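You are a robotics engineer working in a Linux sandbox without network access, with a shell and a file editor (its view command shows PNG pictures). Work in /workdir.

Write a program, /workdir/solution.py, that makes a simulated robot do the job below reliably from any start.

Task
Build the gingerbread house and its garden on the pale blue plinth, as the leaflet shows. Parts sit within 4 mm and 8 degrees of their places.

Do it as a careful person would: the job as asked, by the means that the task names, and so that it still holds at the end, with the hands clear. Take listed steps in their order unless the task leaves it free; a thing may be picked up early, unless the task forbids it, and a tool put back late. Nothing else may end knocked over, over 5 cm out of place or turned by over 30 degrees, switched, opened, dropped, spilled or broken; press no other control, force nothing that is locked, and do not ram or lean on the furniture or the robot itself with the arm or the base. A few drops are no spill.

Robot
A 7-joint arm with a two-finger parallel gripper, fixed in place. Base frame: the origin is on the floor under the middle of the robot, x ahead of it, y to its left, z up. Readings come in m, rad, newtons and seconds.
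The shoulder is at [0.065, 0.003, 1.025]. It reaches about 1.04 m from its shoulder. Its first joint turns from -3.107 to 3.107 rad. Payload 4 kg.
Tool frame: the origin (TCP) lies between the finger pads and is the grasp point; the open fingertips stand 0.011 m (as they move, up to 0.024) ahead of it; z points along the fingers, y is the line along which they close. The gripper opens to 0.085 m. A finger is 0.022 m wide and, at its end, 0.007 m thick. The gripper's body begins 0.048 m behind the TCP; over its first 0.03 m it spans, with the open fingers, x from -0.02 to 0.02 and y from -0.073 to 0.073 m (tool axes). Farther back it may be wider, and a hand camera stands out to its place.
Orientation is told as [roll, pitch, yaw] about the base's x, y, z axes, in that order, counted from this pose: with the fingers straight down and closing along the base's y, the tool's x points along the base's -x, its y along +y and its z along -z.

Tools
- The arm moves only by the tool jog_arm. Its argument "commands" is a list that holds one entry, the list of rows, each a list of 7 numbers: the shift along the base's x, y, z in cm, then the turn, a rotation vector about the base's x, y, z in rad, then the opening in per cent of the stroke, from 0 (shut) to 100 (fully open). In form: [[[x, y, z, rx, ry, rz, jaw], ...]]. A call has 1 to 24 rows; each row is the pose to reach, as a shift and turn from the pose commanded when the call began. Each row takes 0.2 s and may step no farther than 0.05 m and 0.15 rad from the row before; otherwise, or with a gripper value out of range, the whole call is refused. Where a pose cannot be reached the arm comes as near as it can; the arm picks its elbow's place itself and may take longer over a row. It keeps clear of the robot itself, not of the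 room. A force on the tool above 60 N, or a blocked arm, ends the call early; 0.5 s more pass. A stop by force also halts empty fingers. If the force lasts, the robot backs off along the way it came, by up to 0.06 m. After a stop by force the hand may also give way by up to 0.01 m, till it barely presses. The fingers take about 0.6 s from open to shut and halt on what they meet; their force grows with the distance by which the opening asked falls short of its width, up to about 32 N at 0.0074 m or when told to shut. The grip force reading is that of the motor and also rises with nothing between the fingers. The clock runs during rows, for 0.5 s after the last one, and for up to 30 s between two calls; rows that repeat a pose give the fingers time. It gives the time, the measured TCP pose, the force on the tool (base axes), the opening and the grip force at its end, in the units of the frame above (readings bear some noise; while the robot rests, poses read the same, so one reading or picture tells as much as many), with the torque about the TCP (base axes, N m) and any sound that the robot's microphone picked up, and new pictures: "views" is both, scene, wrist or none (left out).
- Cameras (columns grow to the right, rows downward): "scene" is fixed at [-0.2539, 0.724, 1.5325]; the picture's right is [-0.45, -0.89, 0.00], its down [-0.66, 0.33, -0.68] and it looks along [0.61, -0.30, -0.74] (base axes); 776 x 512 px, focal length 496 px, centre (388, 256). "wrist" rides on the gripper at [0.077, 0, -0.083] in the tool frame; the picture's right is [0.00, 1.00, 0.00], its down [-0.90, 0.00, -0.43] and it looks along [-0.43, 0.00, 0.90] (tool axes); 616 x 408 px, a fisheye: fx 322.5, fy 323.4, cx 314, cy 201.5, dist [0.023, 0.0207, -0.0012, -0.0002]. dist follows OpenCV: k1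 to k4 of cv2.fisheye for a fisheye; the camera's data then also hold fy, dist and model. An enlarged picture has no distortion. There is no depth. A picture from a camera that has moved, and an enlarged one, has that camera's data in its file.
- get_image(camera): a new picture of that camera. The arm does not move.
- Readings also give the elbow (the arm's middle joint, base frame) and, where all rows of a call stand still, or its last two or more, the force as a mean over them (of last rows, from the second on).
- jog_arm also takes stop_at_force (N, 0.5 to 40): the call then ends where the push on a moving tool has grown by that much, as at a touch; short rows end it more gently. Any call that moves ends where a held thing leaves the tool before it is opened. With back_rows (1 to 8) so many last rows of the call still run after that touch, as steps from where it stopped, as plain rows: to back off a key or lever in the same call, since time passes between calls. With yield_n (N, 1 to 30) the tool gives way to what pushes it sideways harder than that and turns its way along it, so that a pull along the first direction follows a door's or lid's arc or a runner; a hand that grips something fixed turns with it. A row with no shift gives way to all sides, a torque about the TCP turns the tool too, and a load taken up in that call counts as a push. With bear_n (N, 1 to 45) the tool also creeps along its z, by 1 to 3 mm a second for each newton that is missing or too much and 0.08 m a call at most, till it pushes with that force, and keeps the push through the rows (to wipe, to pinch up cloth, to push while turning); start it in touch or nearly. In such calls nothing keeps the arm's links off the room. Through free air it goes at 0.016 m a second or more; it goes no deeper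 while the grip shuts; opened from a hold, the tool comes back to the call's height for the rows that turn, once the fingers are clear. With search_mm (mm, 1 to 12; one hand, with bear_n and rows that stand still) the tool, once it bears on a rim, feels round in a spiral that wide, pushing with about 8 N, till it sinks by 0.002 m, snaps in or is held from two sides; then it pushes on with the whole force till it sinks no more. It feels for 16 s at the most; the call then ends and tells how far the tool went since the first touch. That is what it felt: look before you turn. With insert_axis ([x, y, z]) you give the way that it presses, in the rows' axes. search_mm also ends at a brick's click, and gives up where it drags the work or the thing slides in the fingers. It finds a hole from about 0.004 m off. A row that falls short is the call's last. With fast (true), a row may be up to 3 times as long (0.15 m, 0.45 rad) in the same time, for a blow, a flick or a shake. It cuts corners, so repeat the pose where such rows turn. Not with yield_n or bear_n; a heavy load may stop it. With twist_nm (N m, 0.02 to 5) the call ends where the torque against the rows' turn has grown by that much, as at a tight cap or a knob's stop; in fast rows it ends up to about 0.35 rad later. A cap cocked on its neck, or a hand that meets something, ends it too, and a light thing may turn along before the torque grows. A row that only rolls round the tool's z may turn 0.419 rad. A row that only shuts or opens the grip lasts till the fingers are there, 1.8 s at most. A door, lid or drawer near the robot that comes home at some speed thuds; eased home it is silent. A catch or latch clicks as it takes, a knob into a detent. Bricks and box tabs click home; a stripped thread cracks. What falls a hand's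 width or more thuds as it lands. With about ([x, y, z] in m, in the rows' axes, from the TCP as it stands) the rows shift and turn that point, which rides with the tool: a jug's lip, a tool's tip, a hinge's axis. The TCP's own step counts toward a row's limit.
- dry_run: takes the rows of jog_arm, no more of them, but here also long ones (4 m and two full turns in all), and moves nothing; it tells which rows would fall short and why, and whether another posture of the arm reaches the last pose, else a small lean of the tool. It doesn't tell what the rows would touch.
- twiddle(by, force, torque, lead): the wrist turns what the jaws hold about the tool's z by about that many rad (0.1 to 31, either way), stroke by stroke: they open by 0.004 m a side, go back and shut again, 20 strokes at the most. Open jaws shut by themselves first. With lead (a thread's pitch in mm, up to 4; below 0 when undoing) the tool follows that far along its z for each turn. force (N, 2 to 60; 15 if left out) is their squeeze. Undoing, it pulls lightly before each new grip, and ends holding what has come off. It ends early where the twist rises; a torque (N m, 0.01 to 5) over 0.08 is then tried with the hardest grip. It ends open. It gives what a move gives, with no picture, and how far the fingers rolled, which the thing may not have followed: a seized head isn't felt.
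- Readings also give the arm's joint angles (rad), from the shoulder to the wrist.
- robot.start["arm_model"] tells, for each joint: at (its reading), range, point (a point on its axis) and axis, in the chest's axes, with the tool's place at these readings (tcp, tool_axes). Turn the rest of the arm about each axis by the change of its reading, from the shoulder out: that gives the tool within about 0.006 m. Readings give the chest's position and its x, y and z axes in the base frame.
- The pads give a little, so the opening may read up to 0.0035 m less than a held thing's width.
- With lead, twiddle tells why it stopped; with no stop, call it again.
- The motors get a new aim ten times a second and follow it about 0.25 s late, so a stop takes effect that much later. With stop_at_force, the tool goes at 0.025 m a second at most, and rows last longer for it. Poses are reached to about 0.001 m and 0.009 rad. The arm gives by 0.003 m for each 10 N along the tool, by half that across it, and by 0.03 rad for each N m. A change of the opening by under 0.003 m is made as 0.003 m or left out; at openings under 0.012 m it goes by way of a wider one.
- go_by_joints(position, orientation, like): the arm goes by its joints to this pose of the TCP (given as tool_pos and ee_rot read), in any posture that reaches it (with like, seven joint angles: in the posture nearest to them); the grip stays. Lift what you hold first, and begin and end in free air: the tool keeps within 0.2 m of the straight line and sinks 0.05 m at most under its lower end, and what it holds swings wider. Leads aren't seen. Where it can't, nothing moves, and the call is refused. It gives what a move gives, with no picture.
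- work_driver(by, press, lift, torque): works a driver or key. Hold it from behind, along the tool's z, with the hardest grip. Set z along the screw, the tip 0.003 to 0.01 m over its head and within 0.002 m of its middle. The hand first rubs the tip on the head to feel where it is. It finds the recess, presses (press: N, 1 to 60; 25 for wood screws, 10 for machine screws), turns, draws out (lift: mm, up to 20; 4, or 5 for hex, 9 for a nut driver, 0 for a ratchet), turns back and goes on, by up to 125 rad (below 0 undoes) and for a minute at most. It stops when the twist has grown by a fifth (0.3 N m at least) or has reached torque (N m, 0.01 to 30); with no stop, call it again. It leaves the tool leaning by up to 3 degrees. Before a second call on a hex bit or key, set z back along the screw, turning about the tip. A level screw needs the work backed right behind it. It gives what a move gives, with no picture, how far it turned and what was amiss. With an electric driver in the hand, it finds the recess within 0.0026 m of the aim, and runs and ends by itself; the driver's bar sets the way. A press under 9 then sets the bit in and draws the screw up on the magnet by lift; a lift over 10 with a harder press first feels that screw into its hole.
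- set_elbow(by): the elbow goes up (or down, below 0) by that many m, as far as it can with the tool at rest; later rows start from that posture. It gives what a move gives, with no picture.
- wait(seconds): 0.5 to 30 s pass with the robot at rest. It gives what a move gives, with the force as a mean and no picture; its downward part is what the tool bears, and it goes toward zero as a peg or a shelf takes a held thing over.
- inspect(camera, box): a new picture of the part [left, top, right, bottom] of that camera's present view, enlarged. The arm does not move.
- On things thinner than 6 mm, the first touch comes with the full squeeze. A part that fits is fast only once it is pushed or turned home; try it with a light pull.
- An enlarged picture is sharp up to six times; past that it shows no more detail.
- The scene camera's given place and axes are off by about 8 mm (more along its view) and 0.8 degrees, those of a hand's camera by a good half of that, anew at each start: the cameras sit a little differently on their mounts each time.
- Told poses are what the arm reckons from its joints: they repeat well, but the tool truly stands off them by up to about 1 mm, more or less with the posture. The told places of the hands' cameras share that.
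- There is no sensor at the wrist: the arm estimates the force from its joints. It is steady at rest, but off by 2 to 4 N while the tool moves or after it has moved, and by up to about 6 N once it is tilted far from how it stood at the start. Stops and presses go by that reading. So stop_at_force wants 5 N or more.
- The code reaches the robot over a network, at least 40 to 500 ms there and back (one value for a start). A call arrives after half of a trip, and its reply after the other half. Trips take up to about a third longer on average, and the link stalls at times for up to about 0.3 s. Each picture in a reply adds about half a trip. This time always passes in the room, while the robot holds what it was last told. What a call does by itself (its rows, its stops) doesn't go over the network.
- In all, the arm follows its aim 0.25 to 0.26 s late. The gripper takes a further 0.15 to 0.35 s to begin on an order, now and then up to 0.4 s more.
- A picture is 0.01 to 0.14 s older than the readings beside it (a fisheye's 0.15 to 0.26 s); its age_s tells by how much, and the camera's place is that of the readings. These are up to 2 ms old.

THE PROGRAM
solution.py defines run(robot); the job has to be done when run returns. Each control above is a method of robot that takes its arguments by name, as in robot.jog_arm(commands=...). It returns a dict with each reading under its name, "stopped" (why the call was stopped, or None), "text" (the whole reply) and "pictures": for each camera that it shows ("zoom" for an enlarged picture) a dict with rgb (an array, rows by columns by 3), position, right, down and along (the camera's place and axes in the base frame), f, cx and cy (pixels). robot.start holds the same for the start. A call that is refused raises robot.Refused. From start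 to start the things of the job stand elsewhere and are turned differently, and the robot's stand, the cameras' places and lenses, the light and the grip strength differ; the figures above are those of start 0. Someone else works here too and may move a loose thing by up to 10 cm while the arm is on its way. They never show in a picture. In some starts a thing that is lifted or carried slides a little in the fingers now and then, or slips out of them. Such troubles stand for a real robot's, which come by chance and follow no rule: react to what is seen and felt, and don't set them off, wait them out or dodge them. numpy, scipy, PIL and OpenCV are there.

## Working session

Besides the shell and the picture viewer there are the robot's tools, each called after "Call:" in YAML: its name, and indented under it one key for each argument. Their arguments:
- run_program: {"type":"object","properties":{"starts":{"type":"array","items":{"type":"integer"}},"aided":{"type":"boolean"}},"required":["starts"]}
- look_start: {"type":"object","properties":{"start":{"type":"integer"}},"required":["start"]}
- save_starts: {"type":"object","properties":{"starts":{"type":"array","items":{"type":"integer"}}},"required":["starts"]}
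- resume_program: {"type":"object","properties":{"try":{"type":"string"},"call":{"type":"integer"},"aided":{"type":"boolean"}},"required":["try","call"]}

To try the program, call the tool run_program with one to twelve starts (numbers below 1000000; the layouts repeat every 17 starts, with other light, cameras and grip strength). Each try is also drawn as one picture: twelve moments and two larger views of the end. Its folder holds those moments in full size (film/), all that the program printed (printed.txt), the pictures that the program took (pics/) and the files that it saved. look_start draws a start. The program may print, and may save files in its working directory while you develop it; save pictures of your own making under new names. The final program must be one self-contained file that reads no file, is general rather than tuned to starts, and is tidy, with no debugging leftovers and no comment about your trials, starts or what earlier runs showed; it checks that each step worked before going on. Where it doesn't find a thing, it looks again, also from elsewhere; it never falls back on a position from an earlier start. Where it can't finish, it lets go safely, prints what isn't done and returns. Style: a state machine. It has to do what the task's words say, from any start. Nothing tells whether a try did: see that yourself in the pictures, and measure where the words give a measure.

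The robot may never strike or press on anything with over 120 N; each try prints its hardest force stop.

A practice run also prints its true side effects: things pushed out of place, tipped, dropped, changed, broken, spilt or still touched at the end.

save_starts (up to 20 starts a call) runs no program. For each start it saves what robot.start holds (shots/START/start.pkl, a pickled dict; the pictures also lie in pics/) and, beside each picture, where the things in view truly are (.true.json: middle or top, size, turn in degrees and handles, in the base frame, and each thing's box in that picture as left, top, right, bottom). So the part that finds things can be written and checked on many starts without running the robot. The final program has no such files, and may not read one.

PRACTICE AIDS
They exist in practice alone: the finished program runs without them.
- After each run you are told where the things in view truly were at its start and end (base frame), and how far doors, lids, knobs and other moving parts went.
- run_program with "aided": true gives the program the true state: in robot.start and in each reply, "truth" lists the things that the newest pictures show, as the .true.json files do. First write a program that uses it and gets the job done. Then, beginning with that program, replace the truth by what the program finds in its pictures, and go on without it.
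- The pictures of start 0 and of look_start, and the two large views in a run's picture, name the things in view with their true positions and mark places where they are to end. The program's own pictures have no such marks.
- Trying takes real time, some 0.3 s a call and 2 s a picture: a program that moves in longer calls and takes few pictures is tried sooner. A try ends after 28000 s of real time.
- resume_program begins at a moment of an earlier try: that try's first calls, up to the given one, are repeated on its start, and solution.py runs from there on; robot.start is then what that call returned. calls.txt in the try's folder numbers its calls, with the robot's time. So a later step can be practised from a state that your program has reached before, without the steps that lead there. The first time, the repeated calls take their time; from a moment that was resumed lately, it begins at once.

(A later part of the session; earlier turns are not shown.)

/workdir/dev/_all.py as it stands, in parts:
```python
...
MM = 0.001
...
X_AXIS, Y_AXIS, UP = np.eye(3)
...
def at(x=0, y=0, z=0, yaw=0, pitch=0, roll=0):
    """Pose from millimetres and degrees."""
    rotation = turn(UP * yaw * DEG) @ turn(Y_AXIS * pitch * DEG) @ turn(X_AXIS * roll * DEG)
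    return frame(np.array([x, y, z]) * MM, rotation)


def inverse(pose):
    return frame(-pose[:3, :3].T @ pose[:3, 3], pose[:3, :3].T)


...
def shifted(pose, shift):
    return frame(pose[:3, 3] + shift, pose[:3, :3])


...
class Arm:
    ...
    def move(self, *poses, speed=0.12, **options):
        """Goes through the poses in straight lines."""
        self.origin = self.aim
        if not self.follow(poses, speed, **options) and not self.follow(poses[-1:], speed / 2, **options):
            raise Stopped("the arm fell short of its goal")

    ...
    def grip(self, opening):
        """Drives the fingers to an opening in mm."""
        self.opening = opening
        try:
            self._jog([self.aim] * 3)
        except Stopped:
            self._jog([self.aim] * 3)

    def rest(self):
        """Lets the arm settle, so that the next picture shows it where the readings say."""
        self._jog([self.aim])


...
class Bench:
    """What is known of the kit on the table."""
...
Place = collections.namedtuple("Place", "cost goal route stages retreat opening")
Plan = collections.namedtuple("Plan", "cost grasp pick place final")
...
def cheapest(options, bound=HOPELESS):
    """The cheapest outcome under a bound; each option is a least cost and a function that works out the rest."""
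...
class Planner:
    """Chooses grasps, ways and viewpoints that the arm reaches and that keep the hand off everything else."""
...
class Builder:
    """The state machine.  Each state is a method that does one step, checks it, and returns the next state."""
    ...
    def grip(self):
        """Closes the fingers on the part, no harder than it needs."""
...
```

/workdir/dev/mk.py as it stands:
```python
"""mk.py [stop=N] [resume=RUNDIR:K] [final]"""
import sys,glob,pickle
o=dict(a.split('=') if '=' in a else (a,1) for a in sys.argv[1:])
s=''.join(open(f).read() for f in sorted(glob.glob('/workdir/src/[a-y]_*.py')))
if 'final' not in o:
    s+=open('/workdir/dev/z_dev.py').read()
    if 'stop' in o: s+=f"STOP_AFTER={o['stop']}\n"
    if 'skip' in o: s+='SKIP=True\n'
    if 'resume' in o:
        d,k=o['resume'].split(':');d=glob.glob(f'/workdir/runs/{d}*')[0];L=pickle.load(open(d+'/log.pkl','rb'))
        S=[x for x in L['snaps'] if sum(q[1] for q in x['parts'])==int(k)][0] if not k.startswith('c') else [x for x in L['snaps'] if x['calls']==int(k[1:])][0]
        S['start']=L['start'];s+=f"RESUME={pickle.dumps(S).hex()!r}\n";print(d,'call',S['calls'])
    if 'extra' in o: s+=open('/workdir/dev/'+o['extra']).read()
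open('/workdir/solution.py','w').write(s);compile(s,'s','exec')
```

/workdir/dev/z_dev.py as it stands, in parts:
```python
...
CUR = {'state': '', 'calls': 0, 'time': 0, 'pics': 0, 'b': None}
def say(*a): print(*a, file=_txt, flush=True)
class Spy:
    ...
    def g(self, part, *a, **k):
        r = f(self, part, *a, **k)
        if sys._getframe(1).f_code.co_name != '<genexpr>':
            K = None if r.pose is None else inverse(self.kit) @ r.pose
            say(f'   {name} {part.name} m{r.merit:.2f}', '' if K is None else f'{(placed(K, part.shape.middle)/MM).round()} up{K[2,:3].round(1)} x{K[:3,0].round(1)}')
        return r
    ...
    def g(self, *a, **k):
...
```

```bash
cd /workdir/dev; sed -i 's/;sh=eval(f\[.shape.\],vars(_all))//' t57.py; python t57.py
```

```text
1132 Counter({6.2: 1132})
(array([ 19,  41, 113, 222, 204, 125, 112,  92,  77, 102,  23,   2]), array([ 0. ,  1. ,  1.5,  2. ,  2.5,  3. ,  3.5,  4. ,  4.5,  5. ,  6. ,  8. , 40. ]))
Counter({6.7: 363, 6.8: 360, 7.2: 171, 7.3: 69, 6.6: 50, 6.9: 48, 7.0: 42, 7.1: 28, 9.2: 1})
('023_start35', 'door gable', 0, 6.2, 7.3, 5.2, np.float64(-0.5041508429990558), np.float64(-1.0383903681521633), np.float64(0.9187730414432728), 19.6)
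('023_start35', 'window gable', 0, 6.2, 6.8, 5.6, np.float64(0.14731647570949066), np.float64(0.05777798173340538), np.float64(-0.6391325426278321), 19.6)
('023_start35', 'right', 0, 6.2, 6.8, 5.9, np.float64(-0.0003160410813644172), np.float64(-0.2866918197678407), np.float64(0.6604604366764703), 19.6)
('023_start35', 'left', 0, 6.2, 7.3, 5.9, np.float64(0.4545352238521626), np.float64(0.004440211971097519), np.float64(0.3261603300561457), 19.6)
('023_start35', 'right dark tree half', 0, 6.2, 7.3, 5.6, np.float64(-0.5388614734072814), np.float64(-0.8471348077409138), np.float64(0.013096814572152083), 19.6)
('023_start35', 'left dark tree half', 0, 6.2, 7.3, 4.8, np.float64(0.284159588786185), np.float64(-0.3098160545840487), np.float64(-0.2516069519174523), 19.6)
('023_start35', 'right light tree half', 0, 6.2, 7.3, 4.8, np.float64(0.211559313606829), np.float64(-1.370790558952608), np.float64(0.34340638596941514), 19.6)
('023_start35', 'door', 0, 6.2, 6.8, 5.1, np.float64(-0.44619863748448524), np.float64(-1.7865407674346392), np.float64(0.7559874772509553), 19.6)
('023_start35', 'figure', 0, 6.2, 6.8, 6.6, np.float64(-0.1387781682397063), np.float64(0.13808486153178706), np.float64(-0.03589816833047186), 19.6)
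('023_start35', 'left fence', 0, 6.2, 6.8, 5.0, np.float64(0.2042004722629428), np.float64(-0.07895962853936887), np.float64(0.1826839899957393), 19.6)
('024_start39', 'figure', 0, 6.2, 6.8, 5.2, np.float64(0.22499562882753638), np.float64(0.15636793068433905), np.float64(-0.7571955744087729), 19.6)
('024_start42', 'left', 0, 6.2, 6.8, 5.0, np.float64(0.08375750981326303), np.float64(-0.057783770206942205), np.float64(-0.1606654447653394), 19.6)
('024_start42', 'right light tree half', 0, 6.2, 6.8, 4.8, np.float64(0.46121500661016085), np.float64(-0.5977829875490462), np.float64(0.16363965904293765), 19.6)
('024_start42', 'figure', 0, 6.2, 6.8, 5.2, np.float64(0.42700097074219834), np.float64(0.31745204722585746), np.float64(-0.5403664575956364), 19.6)
('024_start45', 'door gable', 0, 6.2, 7.2, 5.8, np.float64(0.30099148418826305), np.float64(-0.15240461776828676), np.float64(0.2209384311629861), 19.4)
('024_start45', 'window gable', 0, 6.2, 6.8, 6.7, np.float64(-0.18146117079607552), np.float64(-0.11726883813940463), np.float64(-0.03099185778786889), 19.4)
('024_start45', 'right', 0, 6.2, 6.8, 6.4, np.float64(0.03630540514325284), np.float64(0.01500815262374759), np.float64(0.1414668931901319), 19.4)
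('024_start45', 'left', 0, 6.2, 6.8, 5.4, np.float64(-0.012317828774444949), np.float64(-0.0046365611333289035), np.float64(0.03284247233704065), 19.4)
('024_start45', 'left light tree half', 0, 6.2, 6.8, 4.7, np.float64(0.05106683386112238), np.float64(-0.29813857040169156), np.float64(0.18823677870592614), 19.4)
('024_start45', 'right light tree half', 0, 6.2, 6.8, 5.1, np.float64(0.0909837583171672), np.float64(-0.1763545033045892), np.float64(0.10239946074403415), 19.4)
('024_start45', 'door', 0, 6.2, 7.2, 5.6, np.float64(0.28080920752558763), np.float64(-0.05354701132782731), np.float64(-0.37937252062862137), 19.4)
('024_start45', 'figure', 0, 6.2, 6.8, 6.4, np.float64(0.16527828582807272), np.float64(0.1379782564590337), np.float64(0.16009088119471956), 19.4)
('024_start45', 'left fence', 0, 6.2, 6.8, 5.3, np.float64(0.25404135797207267), np.float64(-0.04249698029894004), np.float64(0.3388401581650158), 19.4)
('024_start46', 'figure', 0, 6.2, 6.6, 5.3, np.float64(-0.1930240164385177), np.float64(-0.1621695365691719), np.float64(-0.20190077284536193), 19.6)
('024_start47', 'door gable', 0, 6.2, 6.7, 5.0, np.float64(0.2149749005010257), np.float64(0.02521325135709093), np.float64(-0.13521282369989535), 19.5)
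('024_start50', 'right', 0, 6.2, 6.9, 5.3, np.float64(-0.34309975338529536), np.float64(-0.08057036881742342), np.float64(0.05159206707967929), 19.6)
('024_start50', 'left', 0, 6.2, 7.1, 5.2, np.float64(0.09019788430950437), np.float64(-0.015482847652680575), np.float64(0.3750432752036196), 19.6)
('024_start50', 'door', 0, 6.2, 6.9, 4.8, np.float64(0.12994023990710674), np.float64(0.19253472900718363), np.float64(-0.16484689629576946), 19.6)
('024_start50', 'figure', 0, 6.2, 6.9, 5.8, np.float64(-0.04770024316751162), np.float64(0.1464238705004262), np.float64(-0.006789929556921041), 19.6)
('024_start50', 'left fence', 0, 6.2, 6.9, 4.8, np.float64(0.35255872189350634), np.float64(0.393281351288814), np.float64(0.46810027560493783), 19.6)
('026_start51', 'window gable', 0, 6.2, 6.8, 5.7, np.float64(0.34480701400269814), np.float64(-0.02144621514054714), np.float64(0.17111547874551758), 19.8)
('026_start51', 'right', 0, 6.2, 6.8, 5.4, np.float64(0.4092702298774272), np.float64(-0.04703178153102406), np.float64(0.26060548040369147), 19.8)
('026_start51', 'left', 0, 6.2, 6.8, 5.3, np.float64(0.4287922215497577), np.float64(-0.11103904692285015), np.float64(0.2841090745178581), 19.8)
('026_start51', 'right light tree half', 0, 6.2, 7.2, 5.1, np.float64(-0.27409959385310695), np.float64(-0.43085398172441025), np.float64(0.19775412031434483), 19.8)
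('026_start51', 'door', 0, 6.2, 6.8, 5.1, np.float64(0.13726120932968475), np.float64(0.08478607655105339), np.float64(-0.358771498614734), 19.8)
('026_start51', 'figure', 0, 6.2, 6.8, 6.3, np.float64(-0.3218941673361874), np.float64(0.8125117070867482), np.float64(-0.4588514098084685), 19.8)
('026_start51', 'left fence', 0, 6.2, 7.2, 5.5, np.float64(-0.2722932437061324), np.float64(0.173641763415442), np.float64(-0.34494045321688305), 19.8)
('026_start57', 'left', 0, 6.2, 6.9, 4.9, np.float64(-0.1323945447459021), np.float64(0.14955900385466012), np.float64(0.15532246809277253), 19.5)
('026_start57', 'door', 0, 6.2, 6.9, 4.7, np.float64(-0.14956809648303257), np.float64(0.062034039808633416), np.float64(-0.24556956508248426), 19.5)
('026_start57', 'figure', 0, 6.2, 6.9, 5.7, np.float64(-0.3948644257911773), np.float64(0.08384339927261153), np.float64(-0.2945752435961028), 19.5)
('026_start58', 'figure', 0, 6.2, 6.8, 4.9, np.float64(0.12033173747683037), np.float64(0.49184399924970046), np.float64(-0.5631495617787561), 19.5)
('028_start59', 'window gable', 0, 6.2, 7.0, 5.2, np.float64(0.1324295530961264), np.float64(-0.03306287611452238), np.float64(0.3096903631605208), 19.6)
('028_start59', 'right', 0, 6.2, 6.7, 5.6, np.float64(-0.16065443484963784), np.float64(0.11126893017153672), np.float64(0.10678768027822108), 19.6)
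('028_start59', 'left', 0, 6.2, 7.0, 5.1, np.float64(-0.2863333968110063), np.float64(-0.013157335760483743), np.float64(0.10469940774851237), 19.6)
('028_start59', 'left', 0, 6.2, 7.0, 6.1, np.float64(-0.17157028231484286), np.float64(-0.09403877076581675), np.float64(0.09069468724129737), 19.6)
('028_start59', 'left dark tree half', 0, 6.2, 6.7, 5.2, np.float64(0.3776782488523163), np.float64(-0.04394410817658395), np.float64(0.21351864323550548), 20.0)
('028_start59', 'right light tree half', 0, 6.2, 7.0, 5.2, np.float64(-0.002305260419349907), np.float64(-0.6857327395050786), np.float64(0.09306231511758598), 19.6)
('028_start59', 'door', 0, 6.2, 6.7, 5.2, np.float64(-0.261910051124994), np.float64(0.1912083994967085), np.float64(-0.016357062532246513), 19.6)
('028_start59', 'figure', 0, 6.2, 6.7, 6.4, np.float64(0.5954514437171967), np.float64(0.08143253164007111), np.float64(-0.20363559121514282), 19.6)
('028_start59', 'left fence', 0, 6.2, 7.0, 4.9, np.float64(-0.4592798859423797), np.float64(0.10961316168060777), np.float64(0.11204687500478641), 19.6)
('028_start61', 'window gable', 0, 6.2, 6.7, 5.1, np.float64(0.3670246145067139), np.float64(0.16718351918627283), np.float64(-0.33865107757305984), 19.6)
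('028_start61', 'right', 0, 6.2, 7.2, 4.9, np.float64(0.5151947111804898), np.float64(0.15547388196958098), np.float64(0.17376074432312588), 19.6)
('028_start61', 'left', 0, 6.2, 7.2, 5.6, np.float64(-0.16519534628070823), np.float64(0.18286529232981033), np.float64(-0.41351643970094), 19.6)
('028_start61', 'right light tree half', 0, 6.2, 7.2, 5.1, np.float64(-0.17908291496241743), np.float64(0.11354506079580054), np.float64(-0.20258802452081445), 19.6)
('028_start61', 'door', 0, 6.2, 7.2, 4.9, np.float64(0.014998010012062411), np.float64(0.24986308930182513), np.float64(0.01647365826982509), 19.6)
('028_start61', 'figure', 0, 6.2, 7.2, 6.0, np.float64(-0.25348099622619774), np.float64(0.3576705299235967), np.float64(-0.10445189478971258), 19.6)
('028_start61', 'left fence', 0, 6.2, 7.2, 5.6, np.float64(-0.36611399294772273), np.float64(0.21500135655687036), np.float64(-0.28789133169031206), 19.6)
('028_start62', 'window gable', 0, 6.2, 7.2, 4.7, np.float64(0.8272861260908557), np.float64(0.25623898433996084), np.float64(-0.21272900772661016), 19.8)
('028_start62', 'right', 0, 6.2, 6.8, 5.5, np.float64(-0.3723716709248013), np.float64(-0.0661647200291651), np.float64(0.1691906018767083), 19.8)
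('028_start62', 'left', 0, 6.2, 6.8, 5.9, np.float64(-0.02803662704996166), np.float64(0.036528050423045834), np.float64(0.43374150387894816), 19.8)
('028_start62', 'door', 0, 6.2, 6.8, 5.6, np.float64(-0.3281799076223207), np.float64(0.19015824913918022), np.float64(0.0035101810327905834), 19.8)
('028_start62', 'figure', 0, 6.2, 6.8, 7.1, np.float64(-0.31845675664100836), np.float64(-0.05381881484625987), np.float64(0.09134695573581705), 19.8)
('028_start62', 'right fence', 0, 6.2, 6.8, 4.8, np.float64(0.6990875588723603), np.float64(0.1894234637108007), np.float64(-0.023145598529552922), 18.6)
('028_start62', 'left fence', 0, 6.2, 6.8, 5.5, np.float64(0.5400237415152207), np.float64(0.07762475261975643), np.float64(0.3310261869091184), 19.8)
('028_start64', 'window gable', 0, 6.2, 7.2, 5.3, np.float64(0.17105754743623375), np.float64(0.02117912453201122), np.float64(0.14672415353224277), 19.5)
('028_start64', 'right', 0, 6.2, 7.2, 5.9, np.float64(0.10185308654738806), np.float64(-0.07544979274011744), np.float64(-0.2836910368400832), 19.5)
('028_start64', 'left', 0, 6.2, 6.9, 5.8, np.float64(0.26503965348048436), np.float64(0.2676443979292875), np.float64(-0.3598497062715347), 19.5)
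('028_start64', 'right light tree half', 0, 6.2, 6.9, 5.4, np.float64(-0.5875617707618547), np.float64(0.041738942686181585), np.float64(0.14192589232736177), 19.5)
('028_start64', 'door', 0, 6.2, 6.9, 5.6, np.float64(-0.7410677477529789), np.float64(0.2730024838244923), np.float64(-0.5788161091251957), 19.5)
('028_start64', 'figure', 0, 6.2, 6.9, 6.7, np.float64(-0.28549219661093317), np.float64(0.22737092697478165), np.float64(0.23558686114425165), 19.5)
('028_start64', 'right fence', 1, 6.2, 6.9, 4.7, np.float64(-0.04529562107584199), np.float64(0.11816521550582498), np.float64(0.006204540243519334), 19.2)
('028_start64', 'left fence', 0, 6.2, 6.9, 5.1, np.float64(0.20819581890764144), np.float64(0.04955732819873393), np.float64(-0.09116939044997716), 19.5)
('028_start65', 'right', 0, 6.2, 7.3, 5.1, np.float64(0.013135512782587656), np.float64(-0.04787198322244798), np.float64(-0.023865978517913833), 19.6)
('028_start65', 'left', 0, 6.2, 7.3, 5.7, np.float64(-0.22407213578167787), np.float64(0.1644211271714762), np.float64(0.17343096141776035), 19.6)
('028_start65', 'right light tree half', 0, 6.2, 6.6, 5.1, np.float64(0.11253282708661987), np.float64(-0.45425551511043766), np.float64(0.1470618117626918), 19.6)
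('028_start65', 'door', 0, 6.2, 7.3, 5.3, np.float64(0.4801433753295249), np.float64(-0.12152875849092125), np.float64(-0.8222763242864907), 19.6)
('028_start65', 'figure', 0, 6.2, 7.3, 5.8, np.float64(-0.1640997481622359), np.float64(0.1673258199179776), np.float64(0.3183451642799713), 19.6)
('028_start66', 'right', 0, 6.2, 6.8, 5.2, np.float64(-0.4167544298287397), np.float64(0.21395655606358724), np.float64(0.11134307388858682), 19.6)
('028_start66', 'left', 0, 6.2, 6.8, 5.8, np.float64(0.13913736716269143), np.float64(0.006288875720113905), np.float64(-0.03983758108376932), 19.6)
('028_start66', 'door', 0, 6.2, 6.8, 5.3, np.float64(0.1363345560514825), np.float64(0.09576380625978527), np.float64(-0.1812047462793313), 19.6)
('028_start66', 'figure', 0, 6.2, 6.8, 6.1, np.float64(-0.055914952888571734), np.float64(0.06843918159607842), np.float64(-0.0821305121269446), 19.6)
('029_start66', 'left', 0, 6.2, 6.8, 5.6, np.float64(0.18948521646884672), np.float64(-0.05890880526350287), np.float64(-0.02220106415181017), 19.6)
('029_start66', 'right light tree half', 0, 6.2, 6.8, 5.5, np.float64(0.27705997824577816), np.float64(0.22240544918894256), np.float64(-0.14211137610357044), 19.6)
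('029_start66', 'door', 0, 6.2, 6.8, 4.9, np.float64(-0.18485320804774552), np.float64(0.2221543346440572), np.float64(-0.4777044661448709), 19.6)
('029_start66', 'figure', 0, 6.2, 6.8, 6.1, np.float64(0.14240658697537903), np.float64(0.052153730436775965), np.float64(-0.22991193608415575), 19.6)
('029_start66', 'left fence', 0, 6.2, 7.2, 5.2, np.float64(-0.26537146088412167), np.float64(-0.1313184945286834), np.float64(-0.12402063494596498), 19.6)
('029_start67', 'figure', 0, 6.2, 6.8, 5.5, np.float64(-0.03748346704620804), np.float64(-0.15684540268431457), np.float64(0.2723712666680403), 19.4)
('029_start71', 'door', 0, 6.2, 7.2, 4.7, np.float64(-0.868298411066954), np.float64(-0.6273029646950732), np.float64(0.6560239548638155), 19.7)
('029_start71', 'figure', 0, 6.2, 7.2, 5.4, np.float64(0.2070487966608415), np.float64(0.03231551896467503), np.float64(0.10463877659266622), 19.7)
('029_start74', 'door gable', 0, 6.2, 6.9, 4.8, np.float64(0.10797701262546841), np.float64(0.15276599308082056), np.float64(0.20659798192091494), 19.5)
('029_start74', 'window gable', 0, 6.2, 6.9, 4.7, np.float64(-0.24667654411853573), np.float64(0.20413217253722904), np.float64(0.20841946099198627), 19.5)
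('029_start74', 'right', 0, 6.2, 7.2, 4.9, np.float64(-0.15479909413898607), np.float64(0.016728055946152787), np.float64(-0.11362487903043399), 19.5)
('029_start74', 'figure', 0, 6.2, 7.2, 5.2, np.float64(0.26054352965975347), np.float64(0.019269233882680738), np.float64(0.25847004747206864), 19.5)
('030_start66', 'right', 0, 6.2, 6.8, 5.4, np.float64(-0.2661184388119592), np.float64(-0.16563589015974417), np.float64(-0.27422524258421416), 19.6)
('030_start66', 'left', 0, 6.2, 6.8, 5.0, np.float64(-0.44008361149980973), np.float64(0.02970925929183374), np.float64(0.08779337676889676), 19.6)
('030_start66', 'door', 0, 6.2, 7.2, 5.2, np.float64(0.14128664011965292), np.float64(0.612902569326541), np.float64(0.44716542080306015), 19.6)
('030_start66', 'figure', 0, 6.2, 6.8, 6.7, np.float64(0.36914088833888764), np.float64(-0.17968716642917973), np.float64(-0.03200277256341474), 19.6)
('030_start66', 'right fence', 0, 6.2, 6.8, 5.0, np.float64(0.9473511879654656), np.float64(0.07164991969266289), np.float64(-0.3242293671237329), 18.8)
('030_start66', 'left fence', 0, 6.2, 6.8, 4.7, np.float64(-0.015103788576719693), np.float64(-0.12102600166422064), np.float64(-0.17038275597000127), 19.6)
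('030_start76', 'window gable', 0, 6.2, 7.1, 5.0, np.float64(-0.617487955989248), np.float64(-0.5526533089426767), np.float64(0.5496911826578491), 19.6)
('030_start76', 'right', 0, 6.2, 6.9, 5.2, np.float64(0.2328852401121038), np.float64(-0.13737289424809065), np.float64(0.10266745071901476), 19.6)
('030_start76', 'left', 0, 6.2, 6.9, 5.2, np.float64(-0.16053587064276642), np.float64(0.2998464484571185), np.float64(0.19537829194942374), 19.6)
('030_start76', 'door', 0, 6.2, 6.9, 5.1, np.float64(-0.3434101403868485), np.float64(-1.3380620202178013), np.float64(0.3974485669370769), 19.6)
('030_start76', 'figure', 0, 6.2, 6.9, 5.9, np.float64(0.32962842297581035), np.float64(-0.26783174926967707), np.float64(-0.6177160428431483), 19.6)
('030_start77', 'window gable', 0, 6.2, 7.2, 4.8, np.float64(-0.08939269727114327), np.float64(-0.0530725865963904), np.float64(-0.14463480100437762), 19.8)
('030_start77', 'right', 0, 6.2, 6.8, 5.2, np.float64(0.07632479363548063), np.float64(0.05567208497976635), np.float64(0.12094354343143354), 19.8)
('030_start77', 'left', 0, 6.2, 6.8, 5.4, np.float64(0.7244851421105838), np.float64(0.09290499207911489), np.float64(0.08452557766075769), 19.8)
('030_start77', 'right light tree half', 0, 6.2, 7.2, 5.2, np.float64(0.3296505651699339), np.float64(0.0035799359928203344), np.float64(0.010717296279507198), 19.8)
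('030_start77', 'door', 0, 6.2, 7.2, 5.4, np.float64(0.3053130588911856), np.float64(0.33654133843949663), np.float64(-0.4854256774107356), 19.8)
('030_start77', 'figure', 0, 6.2, 6.8, 6.3, np.float64(0.11054432170766985), np.float64(-0.21342165244256775), np.float64(-0.04933307908817704), 19.8)
('030_start77', 'right fence', 0, 6.2, 6.8, 5.0, np.float64(0.5581546670920862), np.float64(0.12371225055792505), np.float64(-0.22278159393500063), 18.6)
('030_start77', 'left fence', 0, 6.2, 7.2, 4.9, np.float64(0.11434776862890354), np.float64(0.21155872429669992), np.float64(-0.013021468634899749), 19.8)
('030_start78', 'left', 0, 6.2, 6.7, 5.0, np.float64(-0.3306227078073533), np.float64(-0.14575087421486158), np.float64(0.12896765608027827), 19.7)
('030_start78', 'right light tree half', 0, 6.2, 7.2, 4.7, np.float64(-0.3744571798235414), np.float64(-0.3040626256330831), np.float64(0.05072419682193861), 19.7)
('030_start78', 'door', 0, 6.2, 6.7, 4.9, np.float64(0.18566490528476656), np.float64(-0.14805892370992207), np.float64(0.22526083976829236), 19.7)
('030_start78', 'figure', 0, 6.2, 7.2, 5.8, np.float64(-0.3046498309340324), np.float64(0.37080017284289074), np.float64(-0.025262796173699184), 19.7)
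('030_start79', 'figure', 0, 6.2, 6.8, 5.7, np.float64(-0.15266431931973898), np.float64(0.11943527277261881), np.float64(-0.06986098501029697), 19.5)
('030_start80', 'window gable', 0, 6.2, 6.6, 5.1, np.float64(-0.4070389881718889), np.float64(0.039732481308197565), np.float64(0.1908912582420472), 19.5)
('030_start80', 'right', 0, 6.2, 7.0, 5.5, np.float64(-0.3667821374395749), np.float64(0.14073046394769045), np.float64(-0.12781805287211626), 19.5)
('030_start80', 'left', 0, 6.2, 7.0, 6.0, np.float64(-0.219267424370915), np.float64(-0.0883346897920062), np.float64(0.20630235518680234), 19.5)
('030_start80', 'right light tree half', 0, 6.2, 6.6, 5.5, np.float64(0.52486835381269), np.float64(0.3141833849823584), np.float64(0.010923404456468697), 19.5)
('030_start80', 'door', 0, 6.2, 7.0, 5.5, np.float64(-0.20257288713708874), np.float64(0.2418933959808438), np.float64(0.24279874641411942), 19.5)
('030_start80', 'figure', 0, 6.2, 7.0, 6.4, np.float64(-0.18607891960224135), np.float64(0.07123283089646057), np.float64(-0.018851259372201033), 19.5)
('030_start80', 'left fence', 0, 6.2, 6.6, 5.1, np.float64(0.5303692342499149), np.float64(-0.13708881817757712), np.float64(0.16589759326779577), 19.5)
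('030_start81', 'window gable', 0, 6.2, 7.2, 5.4, np.float64(0.38001057188892756), np.float64(0.23047807262136116), np.float64(-0.06680138280134433), 19.6)
('030_start81', 'right', 0, 6.2, 6.7, 5.5, np.float64(-0.05355017113018243), np.float64(-0.1792418864514766), np.float64(-0.21293629872845204), 19.6)
('030_start81', 'left', 0, 6.2, 6.7, 5.7, np.float64(0.5063161044931137), np.float64(-0.029185509901702347), np.float64(-0.25782008725617783), 19.6)
('030_start81', 'right light tree half', 0, 6.2, 6.7, 5.4, np.float64(-0.31511728003670875), np.float64(-0.645301470772405), np.float64(0.17058749224566117), 19.6)
('030_start81', 'door', 0, 6.2, 7.2, 5.6, np.float64(-0.11696200111296282), np.float64(-0.33721484322632306), np.float64(-0.23636950481901023), 19.6)
('030_start81', 'figure', 0, 6.2, 6.7, 6.7, np.float64(0.23578890190980245), np.float64(-0.15307017153066127), np.float64(0.07183280737829327), 19.6)
('030_start81', 'left fence', 0, 6.2, 6.7, 5.1, np.float64(0.23034795323626345), np.float64(0.1664569432806835), np.float64(0.07853337646969369), 19.6)
('030_start81', 'left fence', 0, 6.2, 6.7, 6.0, np.float64(0.18610687374613888), np.float64(-0.22838176856973874), np.float64(-0.36690866971298136), 19.6)
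('030_start83', 'door gable', 0, 6.2, 7.0, 4.7, np.float64(-0.2629299384064492), np.float64(0.19038118300743934), np.float64(-0.02097060463620525), 19.5)
('030_start83', 'window gable', 0, 6.2, 7.0, 5.1, np.float64(0.8193896687582994), np.float64(0.24572423964180637), np.float64(0.004937140978774582), 19.5)
('030_start83', 'right', 0, 6.2, 7.0, 4.9, np.float64(-0.29832387275644384), np.float64(0.12608058259117816), np.float64(0.3138229951233743), 19.5)
('030_start83', 'left', 0, 6.2, 6.7, 5.7, np.float64(0.0446070526671759), np.float64(-0.25877445022267315), np.float64(0.24535753474367478), 19.5)
('030_start83', 'right light tree half', 0, 6.2, 7.0, 4.7, np.float64(0.1258395193904753), np.float64(-1.0308818699131006), np.float64(0.5760799869521583), 19.5)
('030_start83', 'figure', 0, 6.2, 6.7, 5.3, np.float64(0.12621423751959943), np.float64(0.20911632861215287), np.float64(-0.3289513138253351), 19.5)
('030_start83', 'left fence', 0, 6.2, 6.7, 4.8, np.float64(-0.4321441661133997), np.float64(0.191503757956293), np.float64(-0.4194924368859715), 19.5)
('030_start84', 'window gable', 0, 6.2, 7.3, 5.5, np.float64(0.40884532401063883), np.float64(0.1182768606700347), np.float64(-0.12099102380734315), 19.7)
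('030_start84', 'right', 0, 6.2, 6.7, 5.9, np.float64(-0.14885993168942702), np.float64(-0.005625822707556782), np.float64(-0.02098069379918655), 19.7)
('030_start84', 'left', 0, 6.2, 7.3, 6.1, np.float64(0.05990405244486172), np.float64(-0.1387110682133393), np.float64(-0.17910333566417552), 19.7)
('030_start84', 'right light tree half', 0, 6.2, 7.3, 6.0, np.float64(0.16235329436523124), np.float64(-0.16294986625220392), np.float64(0.11421364220326598), 19.7)
('030_start84', 'door', 0, 6.2, 6.7, 5.0, np.float64(-0.2857216638998887), np.float64(0.009661423241287066), np.float64(0.13087477176522302), 19.7)
('030_start84', 'figure', 0, 6.2, 6.7, 6.7, np.float64(-0.2610560951041136), np.float64(0.039053466525488974), np.float64(-0.038461813699629456), 19.7)
('030_start84', 'left fence', 0, 6.2, 7.3, 5.2, np.float64(-0.17455770055848957), np.float64(-0.05121264797891553), np.float64(0.06240938663363125), 19.7)
('036_start66', 'right', 0, 6.2, 6.8, 4.8, np.float64(-0.09259741550040587), np.float64(-0.1461491411778742), np.float64(-0.16939186685310909), 19.6)
('036_start66', 'door', 0, 6.2, 6.8, 5.4, np.float64(0.11566921801203381), np.float64(0.3319336038427822), np.float64(-0.35031210839314236), 19.6)
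('036_start66', 'figure', 0, 6.2, 6.8, 6.1, np.float64(0.5533845795560185), np.float64(-0.04261421722031003), np.float64(0.0688849314818918), 19.6)
('036_start66', 'right fence', 0, 6.2, 9.2, 21.6, np.float64(-0.25719119643764937), np.float64(0.28114042037792686), np.float64(-0.10905532505058411), 19.2)
('036_start66', 'right fence', 0, 6.2, 7.2, 30.0, np.float64(0.7326903400276319), np.float64(-0.22388789149498775), np.float64(0.5951745540545665), 20.0)
('036_start83', 'right', 0, 6.2, 6.7, 5.1, np.float64(0.639984150744211), np.float64(-0.0854243098641395), np.float64(0.15818435525191646), 19.5)
('036_start83', 'door', 0, 6.2, 6.7, 5.1, np.float64(0.2886769996230953), np.float64(0.28147039293131476), np.float64(-0.19265783892777605), 19.5)
('036_start83', 'figure', 0, 6.2, 6.7, 5.7, np.float64(0.1400914284728709), np.float64(-0.2655340538443217), np.float64(0.5169600157317757), 19.5)
('036_start97', 'right', 0, 6.2, 6.7, 4.9, np.float64(0.5320822379231074), np.float64(-0.012806163138883117), np.float64(-0.015339378548154991), 19.7)
('036_start97', 'left', 0, 6.2, 6.7, 5.3, np.float64(0.38779978137620824), np.float64(-0.03210871761785875), np.float64(0.10744778971156534), 19.7)
('036_start97', 'left light tree half', 0, 6.2, 7.2, 4.7, np.float64(0.0983809856533688), np.float64(-0.24869257430497269), np.float64(0.12454864043417424), 19.7)
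('036_start97', 'right light tree half', 0, 6.2, 7.2, 4.7, np.float64(-0.3479948028354701), np.float64(-0.03005228148047991), np.float64(-0.0743145645040841), 19.7)
('036_start97', 'door', 0, 6.2, 7.2, 4.9, np.float64(0.3306774825128156), np.float64(0.00495874152543228), np.float64(0.3250387695990052), 19.7)
('036_start97', 'figure', 0, 6.2, 6.7, 6.5, np.float64(-0.0712332823129104), np.float64(0.18626406887047098), np.float64(-0.2234933725814426), 19.7)
('036_start97', 'right fence', 0, 6.2, 6.7, 4.9, np.float64(-0.04107215590980314), np.float64(-0.09833410781791826), np.float64(-0.28817907067333076), 18.8)
('036_start97', 'left fence', 0, 6.2, 6.7, 5.2, np.float64(0.7107336292476095), np.float64(0.28258183534038955), np.float64(-0.07836354216332773), 19.7)
off [-1.06 -0.63 -0.46 -0.16  0.08  0.3   0.59  0.91  1.3 ]
door 83 f [2.  3.2 5.5 5.6] retry 15 |off| [0.26 0.56 0.87] yaw [0.3 2.5]
door gable 117 f [0.7 2.4 4.4 5.8] retry 45 |off| [0.2  0.46 0.82] yaw [0.1 1. ]
figure 78 f [1.7 3.9 6.7 7.1] retry 10 |off| [0.23 0.49 0.71] yaw [0.1 1. ]
left 92 f [2.1 3.4 5.8 6.1] retry 14 |off| [0.21 0.54 0.72] yaw [0.1 0.5]
left dark tree half 96 f [1.6 2.6 4.6 5.2] retry 28 |off| [0.24 0.44 0.55] yaw [0.1 1.4]
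left fence 80 f [1.7 3.3 5.3 6. ] retry 12 |off| [0.26 0.69 0.76] yaw [0.1 0.4]
left light tree half 93 f [1.7 2.7 4.4 4.7] retry 25 |off| [0.17 0.45 0.89] yaw [0.3 1.5]
right 89 f [1.7 3.2 5.6 6.4] retry 18 |off| [0.28 0.5  1.06] yaw [0.1 0.3]
right dark tree half 118 f [1.2 2.3 4.1 5.6] retry 48 |off| [0.27 0.6  0.98] yaw [0.2 1.7]
right fence 118 f [ 0.7  2.3  4.7 30. ] retry 51 |off| [0.22 0.59 0.97] yaw [0.1 0.5]
right light tree half 85 f [2.1 3.1 5.4 6. ] retry 17 |off| [0.2  0.49 0.71] yaw [0.3 1.6]
window gable 83 f [2.  3.2 5.4 6.7] retry 12 |off| [0.3  0.78 1.3 ] yaw [0.1 0.8]
```

```bash
cd /workdir; cp -r src src_bak6; cat > dev/x_brk.py <<'E'
_parts0=parts_in_order
TODO=('right fence','left fence','door','figure','right dark tree half','right wall')
def parts_in_order():
    P=_parts0()
    for p in P: p.done = p.name not in TODO
    return P
def _pl(self,part):
    def work_out(grasp, least):
        pick=self.pick(part,part.pose,grasp,45-least)
        return pick and Plan(least+pick.cost,grasp,pick,Place(0,part.pose,[],(),None,0),False)
    return cheapest([(g.cost,functools.partial(work_out,g)) for g in part.kind.grasps])
Planner.plan=_pl
Builder.survey=lambda self,views=():self.choose
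Builder.review=lambda self:None
def _g(self):
    a=self.arm; p=self.part; broken=False
    for o in (6.5,6.35,6.15,6.15,6.15,6.0,5.85,5.7,5.5,5.3,5.0,4.6,4.2,3.6,3.0,2.0):
        s=f'SWEEP {p.name} {o}: '
        for k in range(5 if o>5.4 else 2):
            t=CUR['time'];a.grip(o); s+=f' {a.width:.1f}/{a.squeeze:.1f}/{CUR["time"]-t:.1f}'
            broken=a.width>7.6 or a.width<5.5 or a.squeeze>(7-o)*4.4+9
            a.grip(19.5)
            if broken: break
        say(s)
        if broken: say('SWEEP BROKEN');break
    a.move(shifted(a.aim,70*MM*UP)); p.done=True; p.pose=None
    return self.choose
Builder.grip=_g
E
python dev/mk.py extra=x_brk.py
```

```text
(no output)
```

Call:
run_program:
  starts: [66]

```text
start 66: the program ran to its end; ended at 30 s after 20 calls; force stops 0; side effects: none; picture: runs/037_start66/film.png
truly, at the start (base frame, m): candy stick middle [0.028, 0.523, 0.76], turned -45.0 degrees; window gable middle [0.279, 0.569, 0.781], turned -45.0 degrees; side wall middle [0.191, 0.658, 0.762], turned -45.0 degrees; side wall middle [0.159, 0.626, 0.762], turned -45.0 degrees; chocolate chimney middle [0.366, 0.118, 0.745], turned 145.0 degrees; door gable middle [0.247, 0.537, 0.781], turned -45.0 degrees; dark tree half middle [0.12, 0.601, 0.76], turned -45.0 degrees; dark tree half middle [0.18, 0.541, 0.76], turned -45.0 degrees; biscuit door middle [0.24, 0.481, 0.755], turned -45.0 degrees; gingerbread figure middle [0.209, 0.449, 0.763], turned -45.0 degrees; wafer fence middle [0.088, 0.569, 0.749], turned -45.0 degrees; wafer fence middle [0.148, 0.509, 0.749], turned -45.0 degrees; light tree half middle [0.431, 0.106, 0.759], turned -45.0 degrees; roof panel middle [0.543, 0.209, 0.736], turned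 138.0 degrees; gumdrop middle [0.107, 0.501, 0.74], turned -131.0 degrees; light tree half middle [0.491, 0.046, 0.759], turned -45.0 degrees
truly, at the end (base frame, m): window gable middle [0.279, 0.569, 0.781], turned -45.0 degrees; side wall middle [0.191, 0.658, 0.762], turned -45.0 degrees; side wall middle [0.159, 0.626, 0.762], turned -45.0 degrees; chocolate chimney middle [0.366, 0.118, 0.745], turned 145.0 degrees; door gable middle [0.247, 0.537, 0.781], turned -45.0 degrees; dark tree half middle [0.12, 0.601, 0.76], turned -45.0 degrees; dark tree half middle [0.18, 0.541, 0.76], turned -45.0 degrees; biscuit door middle [0.24, 0.481, 0.755], turned -45.0 degrees; gingerbread figure middle [0.209, 0.449, 0.763], turned -45.0 degrees; wafer fence middle [0.088, 0.569, 0.749], turned -45.0 degrees; wafer fence middle [0.148, 0.509, 0.749], turned -45.0 degrees; light tree half middle [0.431, 0.106, 0.759], turned -45.0 degrees; roof panel middle [0.543, 0.209, 0.736], turned 138.0 degrees; gumdrop middle [0.107, 0.501, 0.74], turned -131.0 degrees; light tree half middle [0.491, 0.046, 0.759], turned -45.0 degrees; roof panel middle [0.617, 0.046, 0.736], turned -87.0 degrees
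Traceback (most recent call last):
  File "solution.py", line 2055, in run
    try: b.run()
         ~~~~~^^
  File "solution.py", line 1472, in run
    state = state()
  File "solution.py", line 2036, in g
    return f(self, *a, **k)
  File "solution.py", line 1687, in reach
    part = self.part = self.bench.topmost(self.part)
                       ~~~~~~~~~~~~~~~~~~^^^^^^^^^^^
  File "solution.py", line 1213, in topmost
    if other.done and gaps([lifted], [other.body], MM)[0] < -2 * MM]
                      ~~~~^^^^^^^^^^^^^^^^^^^^^^^^^^^^
  File "solution.py", line 263, in gaps
    middle = body.middle
             ^^^^^^^^^^^
  File "solution.py", line 238, in middle
    return placed(self.pose, self.shape.middle)
  File "solution.py", line 60, in placed
    return np.asarray(points) @ pose[:3, :3].T + pose[:3, 3]
                                ~~~~^^^^^^^^
TypeError: 'NoneType' object is not subscriptable
```

```bash
cd /workdir; echo "Bench.topmost=lambda self,part:part" >> dev/x_brk.py; python dev/mk.py extra=x_brk.py
```

```text
(no output)
```

Call:
run_program:
  starts: [66]

```text
start 66: the program ran to its end; ended at 956 s after 576 calls; force stops 0; side effects: ginger wall2 broken; ginger lower2 broken; ginger door broken; ginger child broken; ginger fence1 broken; ginger fence2 broken; picture: runs/038_start66/film.png
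truly, at the start (base frame, m): candy stick middle [0.028, 0.523, 0.76], turned -45.0 degrees; window gable middle [0.279, 0.569, 0.781], turned -45.0 degrees; side wall middle [0.191, 0.658, 0.762], turned -45.0 degrees; side wall middle [0.159, 0.626, 0.762], turned -45.0 degrees; chocolate chimney middle [0.366, 0.118, 0.745], turned 145.0 degrees; door gable middle [0.247, 0.537, 0.781], turned -45.0 degrees; dark tree half middle [0.12, 0.601, 0.76], turned -45.0 degrees; dark tree half middle [0.18, 0.541, 0.76], turned -45.0 degrees; biscuit door middle [0.24, 0.481, 0.755], turned -45.0 degrees; gingerbread figure middle [0.209, 0.449, 0.763], turned -45.0 degrees; wafer fence middle [0.088, 0.569, 0.749], turned -45.0 degrees; wafer fence middle [0.148, 0.509, 0.749], turned -45.0 degrees; light tree half middle [0.431, 0.106, 0.759], turned -45.0 degrees; roof panel middle [0.543, 0.209, 0.736], turned 138.0 degrees; gumdrop middle [0.107, 0.501, 0.74], turned -131.0 degrees; light tree half middle [0.491, 0.046, 0.759], turned -45.0 degrees
truly, at the end (base frame, m): candy stick middle [0.028, 0.523, 0.76], turned -45.0 degrees; window gable middle [0.279, 0.569, 0.781], turned -45.0 degrees; side wall middle [0.191, 0.658, 0.762], turned -45.0 degrees; side wall middle [3.642, 14.177, -59.979], turned -45.0 degrees; chocolate chimney middle [0.366, 0.118, 0.745], turned 145.0 degrees; door gable middle [0.247, 0.537, 0.781], turned -45.0 degrees; dark tree half middle [0.12, 0.601, 0.76], turned -45.0 degrees; dark tree half middle [5.763, 16.299, -59.981], turned -45.0 degrees; biscuit door middle [6.47, 17.006, -59.986], turned -45.0 degrees; gingerbread figure middle [0.209, 0.449, 0.763], turned -45.0 degrees; wafer fence middle [0.088, 0.569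, 0.749], turned -45.0 degrees; wafer fence middle [0.148, 0.509, 0.749], turned -45.0 degrees; light tree half middle [0.431, 0.106, 0.759], turned -45.0 degrees; roof panel middle [0.543, 0.209, 0.736], turned 138.0 degrees; gumdrop middle [0.107, 0.501, 0.74], turned -131.0 degrees; light tree half middle [0.491, 0.046, 0.759], turned -45.0 degrees
```

```bash
cd /workdir; grep SWEEP runs/038_start66/log.txt
```

```text
SWEEP right wall 6.5:  7.2/2.0/1.6 6.8/4.0/1.7 6.8/4.3/1.6 7.2/0.1/1.6 6.8/0.2/1.6
SWEEP right wall 6.35:  6.8/3.4/1.6 6.8/4.4/1.6 6.8/5.5/1.7 6.8/4.8/1.7 6.8/4.8/1.7
SWEEP right wall 6.15:  6.8/5.2/1.5 6.8/5.2/1.7 6.8/4.8/1.5 6.8/5.3/1.6 6.8/5.3/1.6
SWEEP right wall 6.15:  6.8/5.3/1.6 6.8/4.9/1.6 6.8/4.9/1.6 6.8/5.3/1.6 6.8/5.0/1.6
SWEEP right wall 6.15:  6.8/5.2/1.6 6.8/5.3/1.6 6.8/5.4/1.6 6.8/5.4/1.6 6.8/5.4/1.7
SWEEP right wall 6.0:  6.8/5.4/1.6 6.8/5.0/1.4 6.8/5.0/1.5 6.8/5.1/1.6 6.8/5.2/1.7
SWEEP right wall 5.85:  6.8/5.3/1.7 6.8/5.1/1.5 6.8/5.4/1.7 6.8/5.2/1.7 6.8/5.2/1.7
SWEEP right wall 5.7:  6.8/4.9/1.7 6.8/5.1/1.7 6.8/5.3/1.7 6.8/5.2/1.7 6.8/4.9/1.7
SWEEP right wall 5.5:  6.8/5.1/1.7 6.8/5.3/1.6 6.8/5.0/1.8 6.8/5.2/1.6 6.8/4.7/1.8
SWEEP right wall 5.3:  6.0/0.0/2.7 6.0/0.1/1.7
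SWEEP right wall 5.0:  4.0/0.0/1.7
SWEEP BROKEN
SWEEP right dark tree half 6.5:  6.8/3.0/1.8 6.8/3.6/1.6 6.8/3.8/1.6 6.8/4.6/1.6 6.8/4.4/1.6
SWEEP right dark tree half 6.35:  6.8/4.6/1.7 6.8/4.2/1.9 6.8/3.6/1.6 6.8/4.6/1.6 6.8/4.4/1.6
SWEEP right dark tree half 6.15:  6.8/4.0/1.6 6.8/3.9/1.6 6.8/4.5/1.6 6.8/4.5/1.6 6.8/4.1/1.6
SWEEP right dark tree half 6.15:  6.8/4.7/1.4 6.8/4.4/1.8 6.8/5.1/1.9 6.8/3.9/1.7 6.8/4.5/1.6
SWEEP right dark tree half 6.15:  6.8/4.6/1.6 6.8/4.6/1.6 6.8/4.5/1.6 6.8/4.0/1.7 6.8/4.4/1.5
SWEEP right dark tree half 6.0:  6.8/4.2/1.5 6.8/3.5/1.7 6.8/4.2/1.7 6.8/4.6/1.5 6.8/4.0/1.7
SWEEP right dark tree half 5.85:  6.8/4.2/1.7 6.8/4.8/1.7 6.8/3.9/1.7 6.8/4.3/1.7 6.8/4.4/1.9
SWEEP right dark tree half 5.7:  8.8/22.9/2.2
SWEEP BROKEN
SWEEP door 6.5:  6.8/2.7/1.5 6.8/4.5/1.5 6.8/4.8/1.7 7.2/0.1/1.9 6.8/0.5/1.6
SWEEP door 6.35:  6.8/3.6/1.6 6.8/4.0/1.6 6.8/5.1/1.6 6.8/4.6/1.6 6.8/5.2/1.6
SWEEP door 6.15:  6.8/5.2/1.5 6.8/4.8/1.5 6.8/4.9/1.7 6.8/5.5/1.6 6.8/5.0/1.6
SWEEP door 6.15:  6.8/4.8/1.6 6.8/4.8/1.5 6.8/4.9/1.6 6.8/5.0/1.7 6.8/5.4/1.6
SWEEP door 6.15:  6.8/4.8/1.6 6.8/5.4/1.6 6.8/5.3/1.7 6.8/4.8/1.5 6.8/4.6/1.6
SWEEP door 6.0:  6.8/5.5/1.6 6.8/5.7/1.6 6.8/4.6/1.7 6.8/4.2/1.6 6.8/5.0/1.8
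SWEEP door 5.85:  6.8/5.0/1.6 6.8/4.7/1.7 6.8/4.8/1.7 6.8/4.9/1.7 6.8/5.5/1.7
SWEEP door 5.7:  6.8/4.5/1.7 6.8/5.1/1.7 6.8/5.5/1.6 6.8/4.8/1.6 6.8/5.0/1.8
SWEEP door 5.5:  6.8/5.7/1.6 6.8/5.0/1.6 6.8/5.4/1.6 6.8/5.2/1.7 6.8/5.1/1.7
SWEEP door 5.3:  7.2/34.8/1.7
SWEEP BROKEN
SWEEP figure 6.5:  6.8/3.4/1.6 6.8/3.9/1.6 6.8/4.2/1.6 6.8/4.5/1.7 6.8/3.8/1.7
SWEEP figure 6.35:  6.8/3.6/1.9 6.8/4.0/1.6 6.8/4.2/1.6 6.8/4.2/1.8 6.8/4.1/1.7
SWEEP figure 6.15:  6.8/4.3/1.7 6.8/4.1/1.5 6.8/3.9/1.7 6.8/4.1/1.7 6.8/4.3/1.7
SWEEP figure 6.15:  6.8/4.3/1.7 6.8/3.8/1.7 6.8/3.8/1.7 6.8/4.4/1.8 6.8/4.7/1.6
SWEEP figure 6.15:  6.8/4.2/1.6 6.8/3.9/1.6 6.8/4.3/1.4 6.8/4.6/1.7 6.8/4.7/1.6
SWEEP figure 6.0:  6.8/4.1/1.7 6.8/4.7/1.7 6.8/4.8/1.7 6.8/4.4/1.6 6.8/3.4/1.6
SWEEP figure 5.85:  6.8/3.9/1.8 6.8/4.5/1.6 6.8/4.8/1.6 6.8/3.8/1.6 6.8/3.4/1.6
SWEEP figure 5.7:  6.8/35.1/1.8
SWEEP BROKEN
SWEEP right fence 6.5:  7.2/0.0/1.7 6.8/2.7/1.7 6.8/4.3/1.7 6.8/5.0/2.0 6.8/4.5/1.7
SWEEP right fence 6.35:  6.8/4.1/1.6 6.8/4.9/1.6 6.8/4.2/1.6 6.8/4.6/1.4 6.8/4.5/1.4
SWEEP right fence 6.15:  6.8/5.0/1.6 6.8/4.7/1.7 6.8/4.6/1.7 6.8/4.5/1.6 6.8/4.7/1.6
SWEEP right fence 6.15:  6.8/5.0/1.6 6.8/4.3/1.6 6.8/5.0/1.6 6.8/4.5/1.7 6.8/5.0/1.5
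SWEEP right fence 6.15:  6.8/4.9/1.7 6.8/4.9/1.7 6.8/4.6/1.7 6.8/4.8/1.7 6.8/4.3/1.6
SWEEP right fence 6.0:  6.8/4.3/1.7 6.8/5.3/1.7 6.8/4.4/1.5 6.8/4.8/1.7 6.8/4.7/1.9
SWEEP right fence 5.85:  6.8/3.7/1.6 6.8/4.3/1.6 6.8/4.6/1.7 6.8/4.6/1.7 6.8/5.0/1.7
SWEEP right fence 5.7:  6.8/4.3/1.5 6.8/4.8/1.6 6.8/5.0/1.5 6.8/4.5/1.7 6.8/4.7/1.7
SWEEP right fence 5.5:  6.8/4.3/1.6 6.8/4.9/1.8 6.8/5.0/1.6 6.8/4.7/1.6 6.8/4.5/1.6
SWEEP right fence 5.3:  6.8/36.6/1.9
SWEEP BROKEN
SWEEP left fence 6.5:  6.8/1.8/1.7 6.8/4.2/1.5 6.8/4.9/1.6 6.8/4.4/1.6 6.8/4.4/1.8
SWEEP left fence 6.35:  6.8/4.6/1.6 6.8/4.7/1.7 6.8/4.5/1.5 6.8/4.3/1.7 6.8/4.9/1.5
SWEEP left fence 6.15:  6.8/4.7/1.6 6.8/4.7/1.6 6.8/4.5/1.7 6.8/4.3/1.6 6.8/4.3/1.8
SWEEP left fence 6.15:  6.8/4.4/1.6 6.8/4.5/1.7 6.8/4.6/1.7 6.8/4.3/1.6 6.8/4.5/1.6
SWEEP left fence 6.15:  6.8/4.6/1.7 6.8/4.5/1.7 6.8/4.8/1.7 6.8/4.9/1.7 6.8/5.0/1.5
SWEEP left fence 6.0:  6.8/5.3/1.6 6.8/4.7/1.5 6.8/4.7/1.6 6.8/4.4/1.6 6.8/4.3/1.6
SWEEP left fence 5.85:  6.8/4.8/1.7 6.8/4.9/1.4 6.8/4.5/1.6 6.8/4.8/1.6 6.8/4.8/1.6
SWEEP left fence 5.7:  6.8/4.1/1.6 6.8/4.7/1.6 6.8/4.6/1.6 6.8/5.3/1.6 6.8/4.8/1.5
SWEEP left fence 5.5:  6.8/5.2/1.7 6.8/4.7/1.8 6.8/4.9/1.7 6.8/4.4/1.9 6.8/5.2/1.7
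SWEEP left fence 5.3:  6.8/36.1/1.8
SWEEP BROKEN
```

```bash
cd /workdir; cat > dev/x_brk2.py <<'E'
_parts0=parts_in_order
TODO=('right fence','left fence','door','figure','right dark tree half','right wall','left wall','left dark tree half')
def parts_in_order():
    P=_parts0()
    for p in P: p.done = p.name not in TODO
    return P
def _pl(self,part):
    def work_out(grasp, least):
        pick=self.pick(part,part.pose,grasp,45-least)
        return pick and Plan(least+pick.cost,grasp,pick,Place(0,part.pose,[],(),None,0),False)
    return cheapest([(g.cost,functools.partial(work_out,g)) for g in part.kind.grasps])
Planner.plan=_pl
Builder.survey=lambda self,views=():self.choose
Builder.review=lambda self:None
Bench.topmost=lambda self,part:part
def _g(self):
    a=self.arm; p=self.part; broken=False; base=a.aim; sg=1 if TODO.index(p.name)%2 else -1
    for y in (0,.5,1,1.5,2,2.5,3):
        a.move(base@at(y=sg*y),speed=.02);a.rest()
        s=f'SWEEP {p.name} {sg*y} ({(inverse(base)@a.pose)[1,3]/MM:.1f}): '
        for k in range(4):
            o=6.15;a.grip(o); s+=f' {a.width:.1f}/{a.squeeze:.1f}/F{a.force@a.pose[:3,1]:.1f}'
            broken=a.width>7.6 or a.width<5.5 or a.squeeze>(7-o)*4.4+9
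            a.grip(19.5)
            if broken: break
        say(s)
        if broken: say('SWEEP BROKEN');break
    a.move(shifted(a.aim,70*MM*UP)); p.done=True; p.pose=None
    return self.choose
Builder.grip=_g
E
python dev/mk.py extra=x_brk2.py
```

```text
(no output)
```

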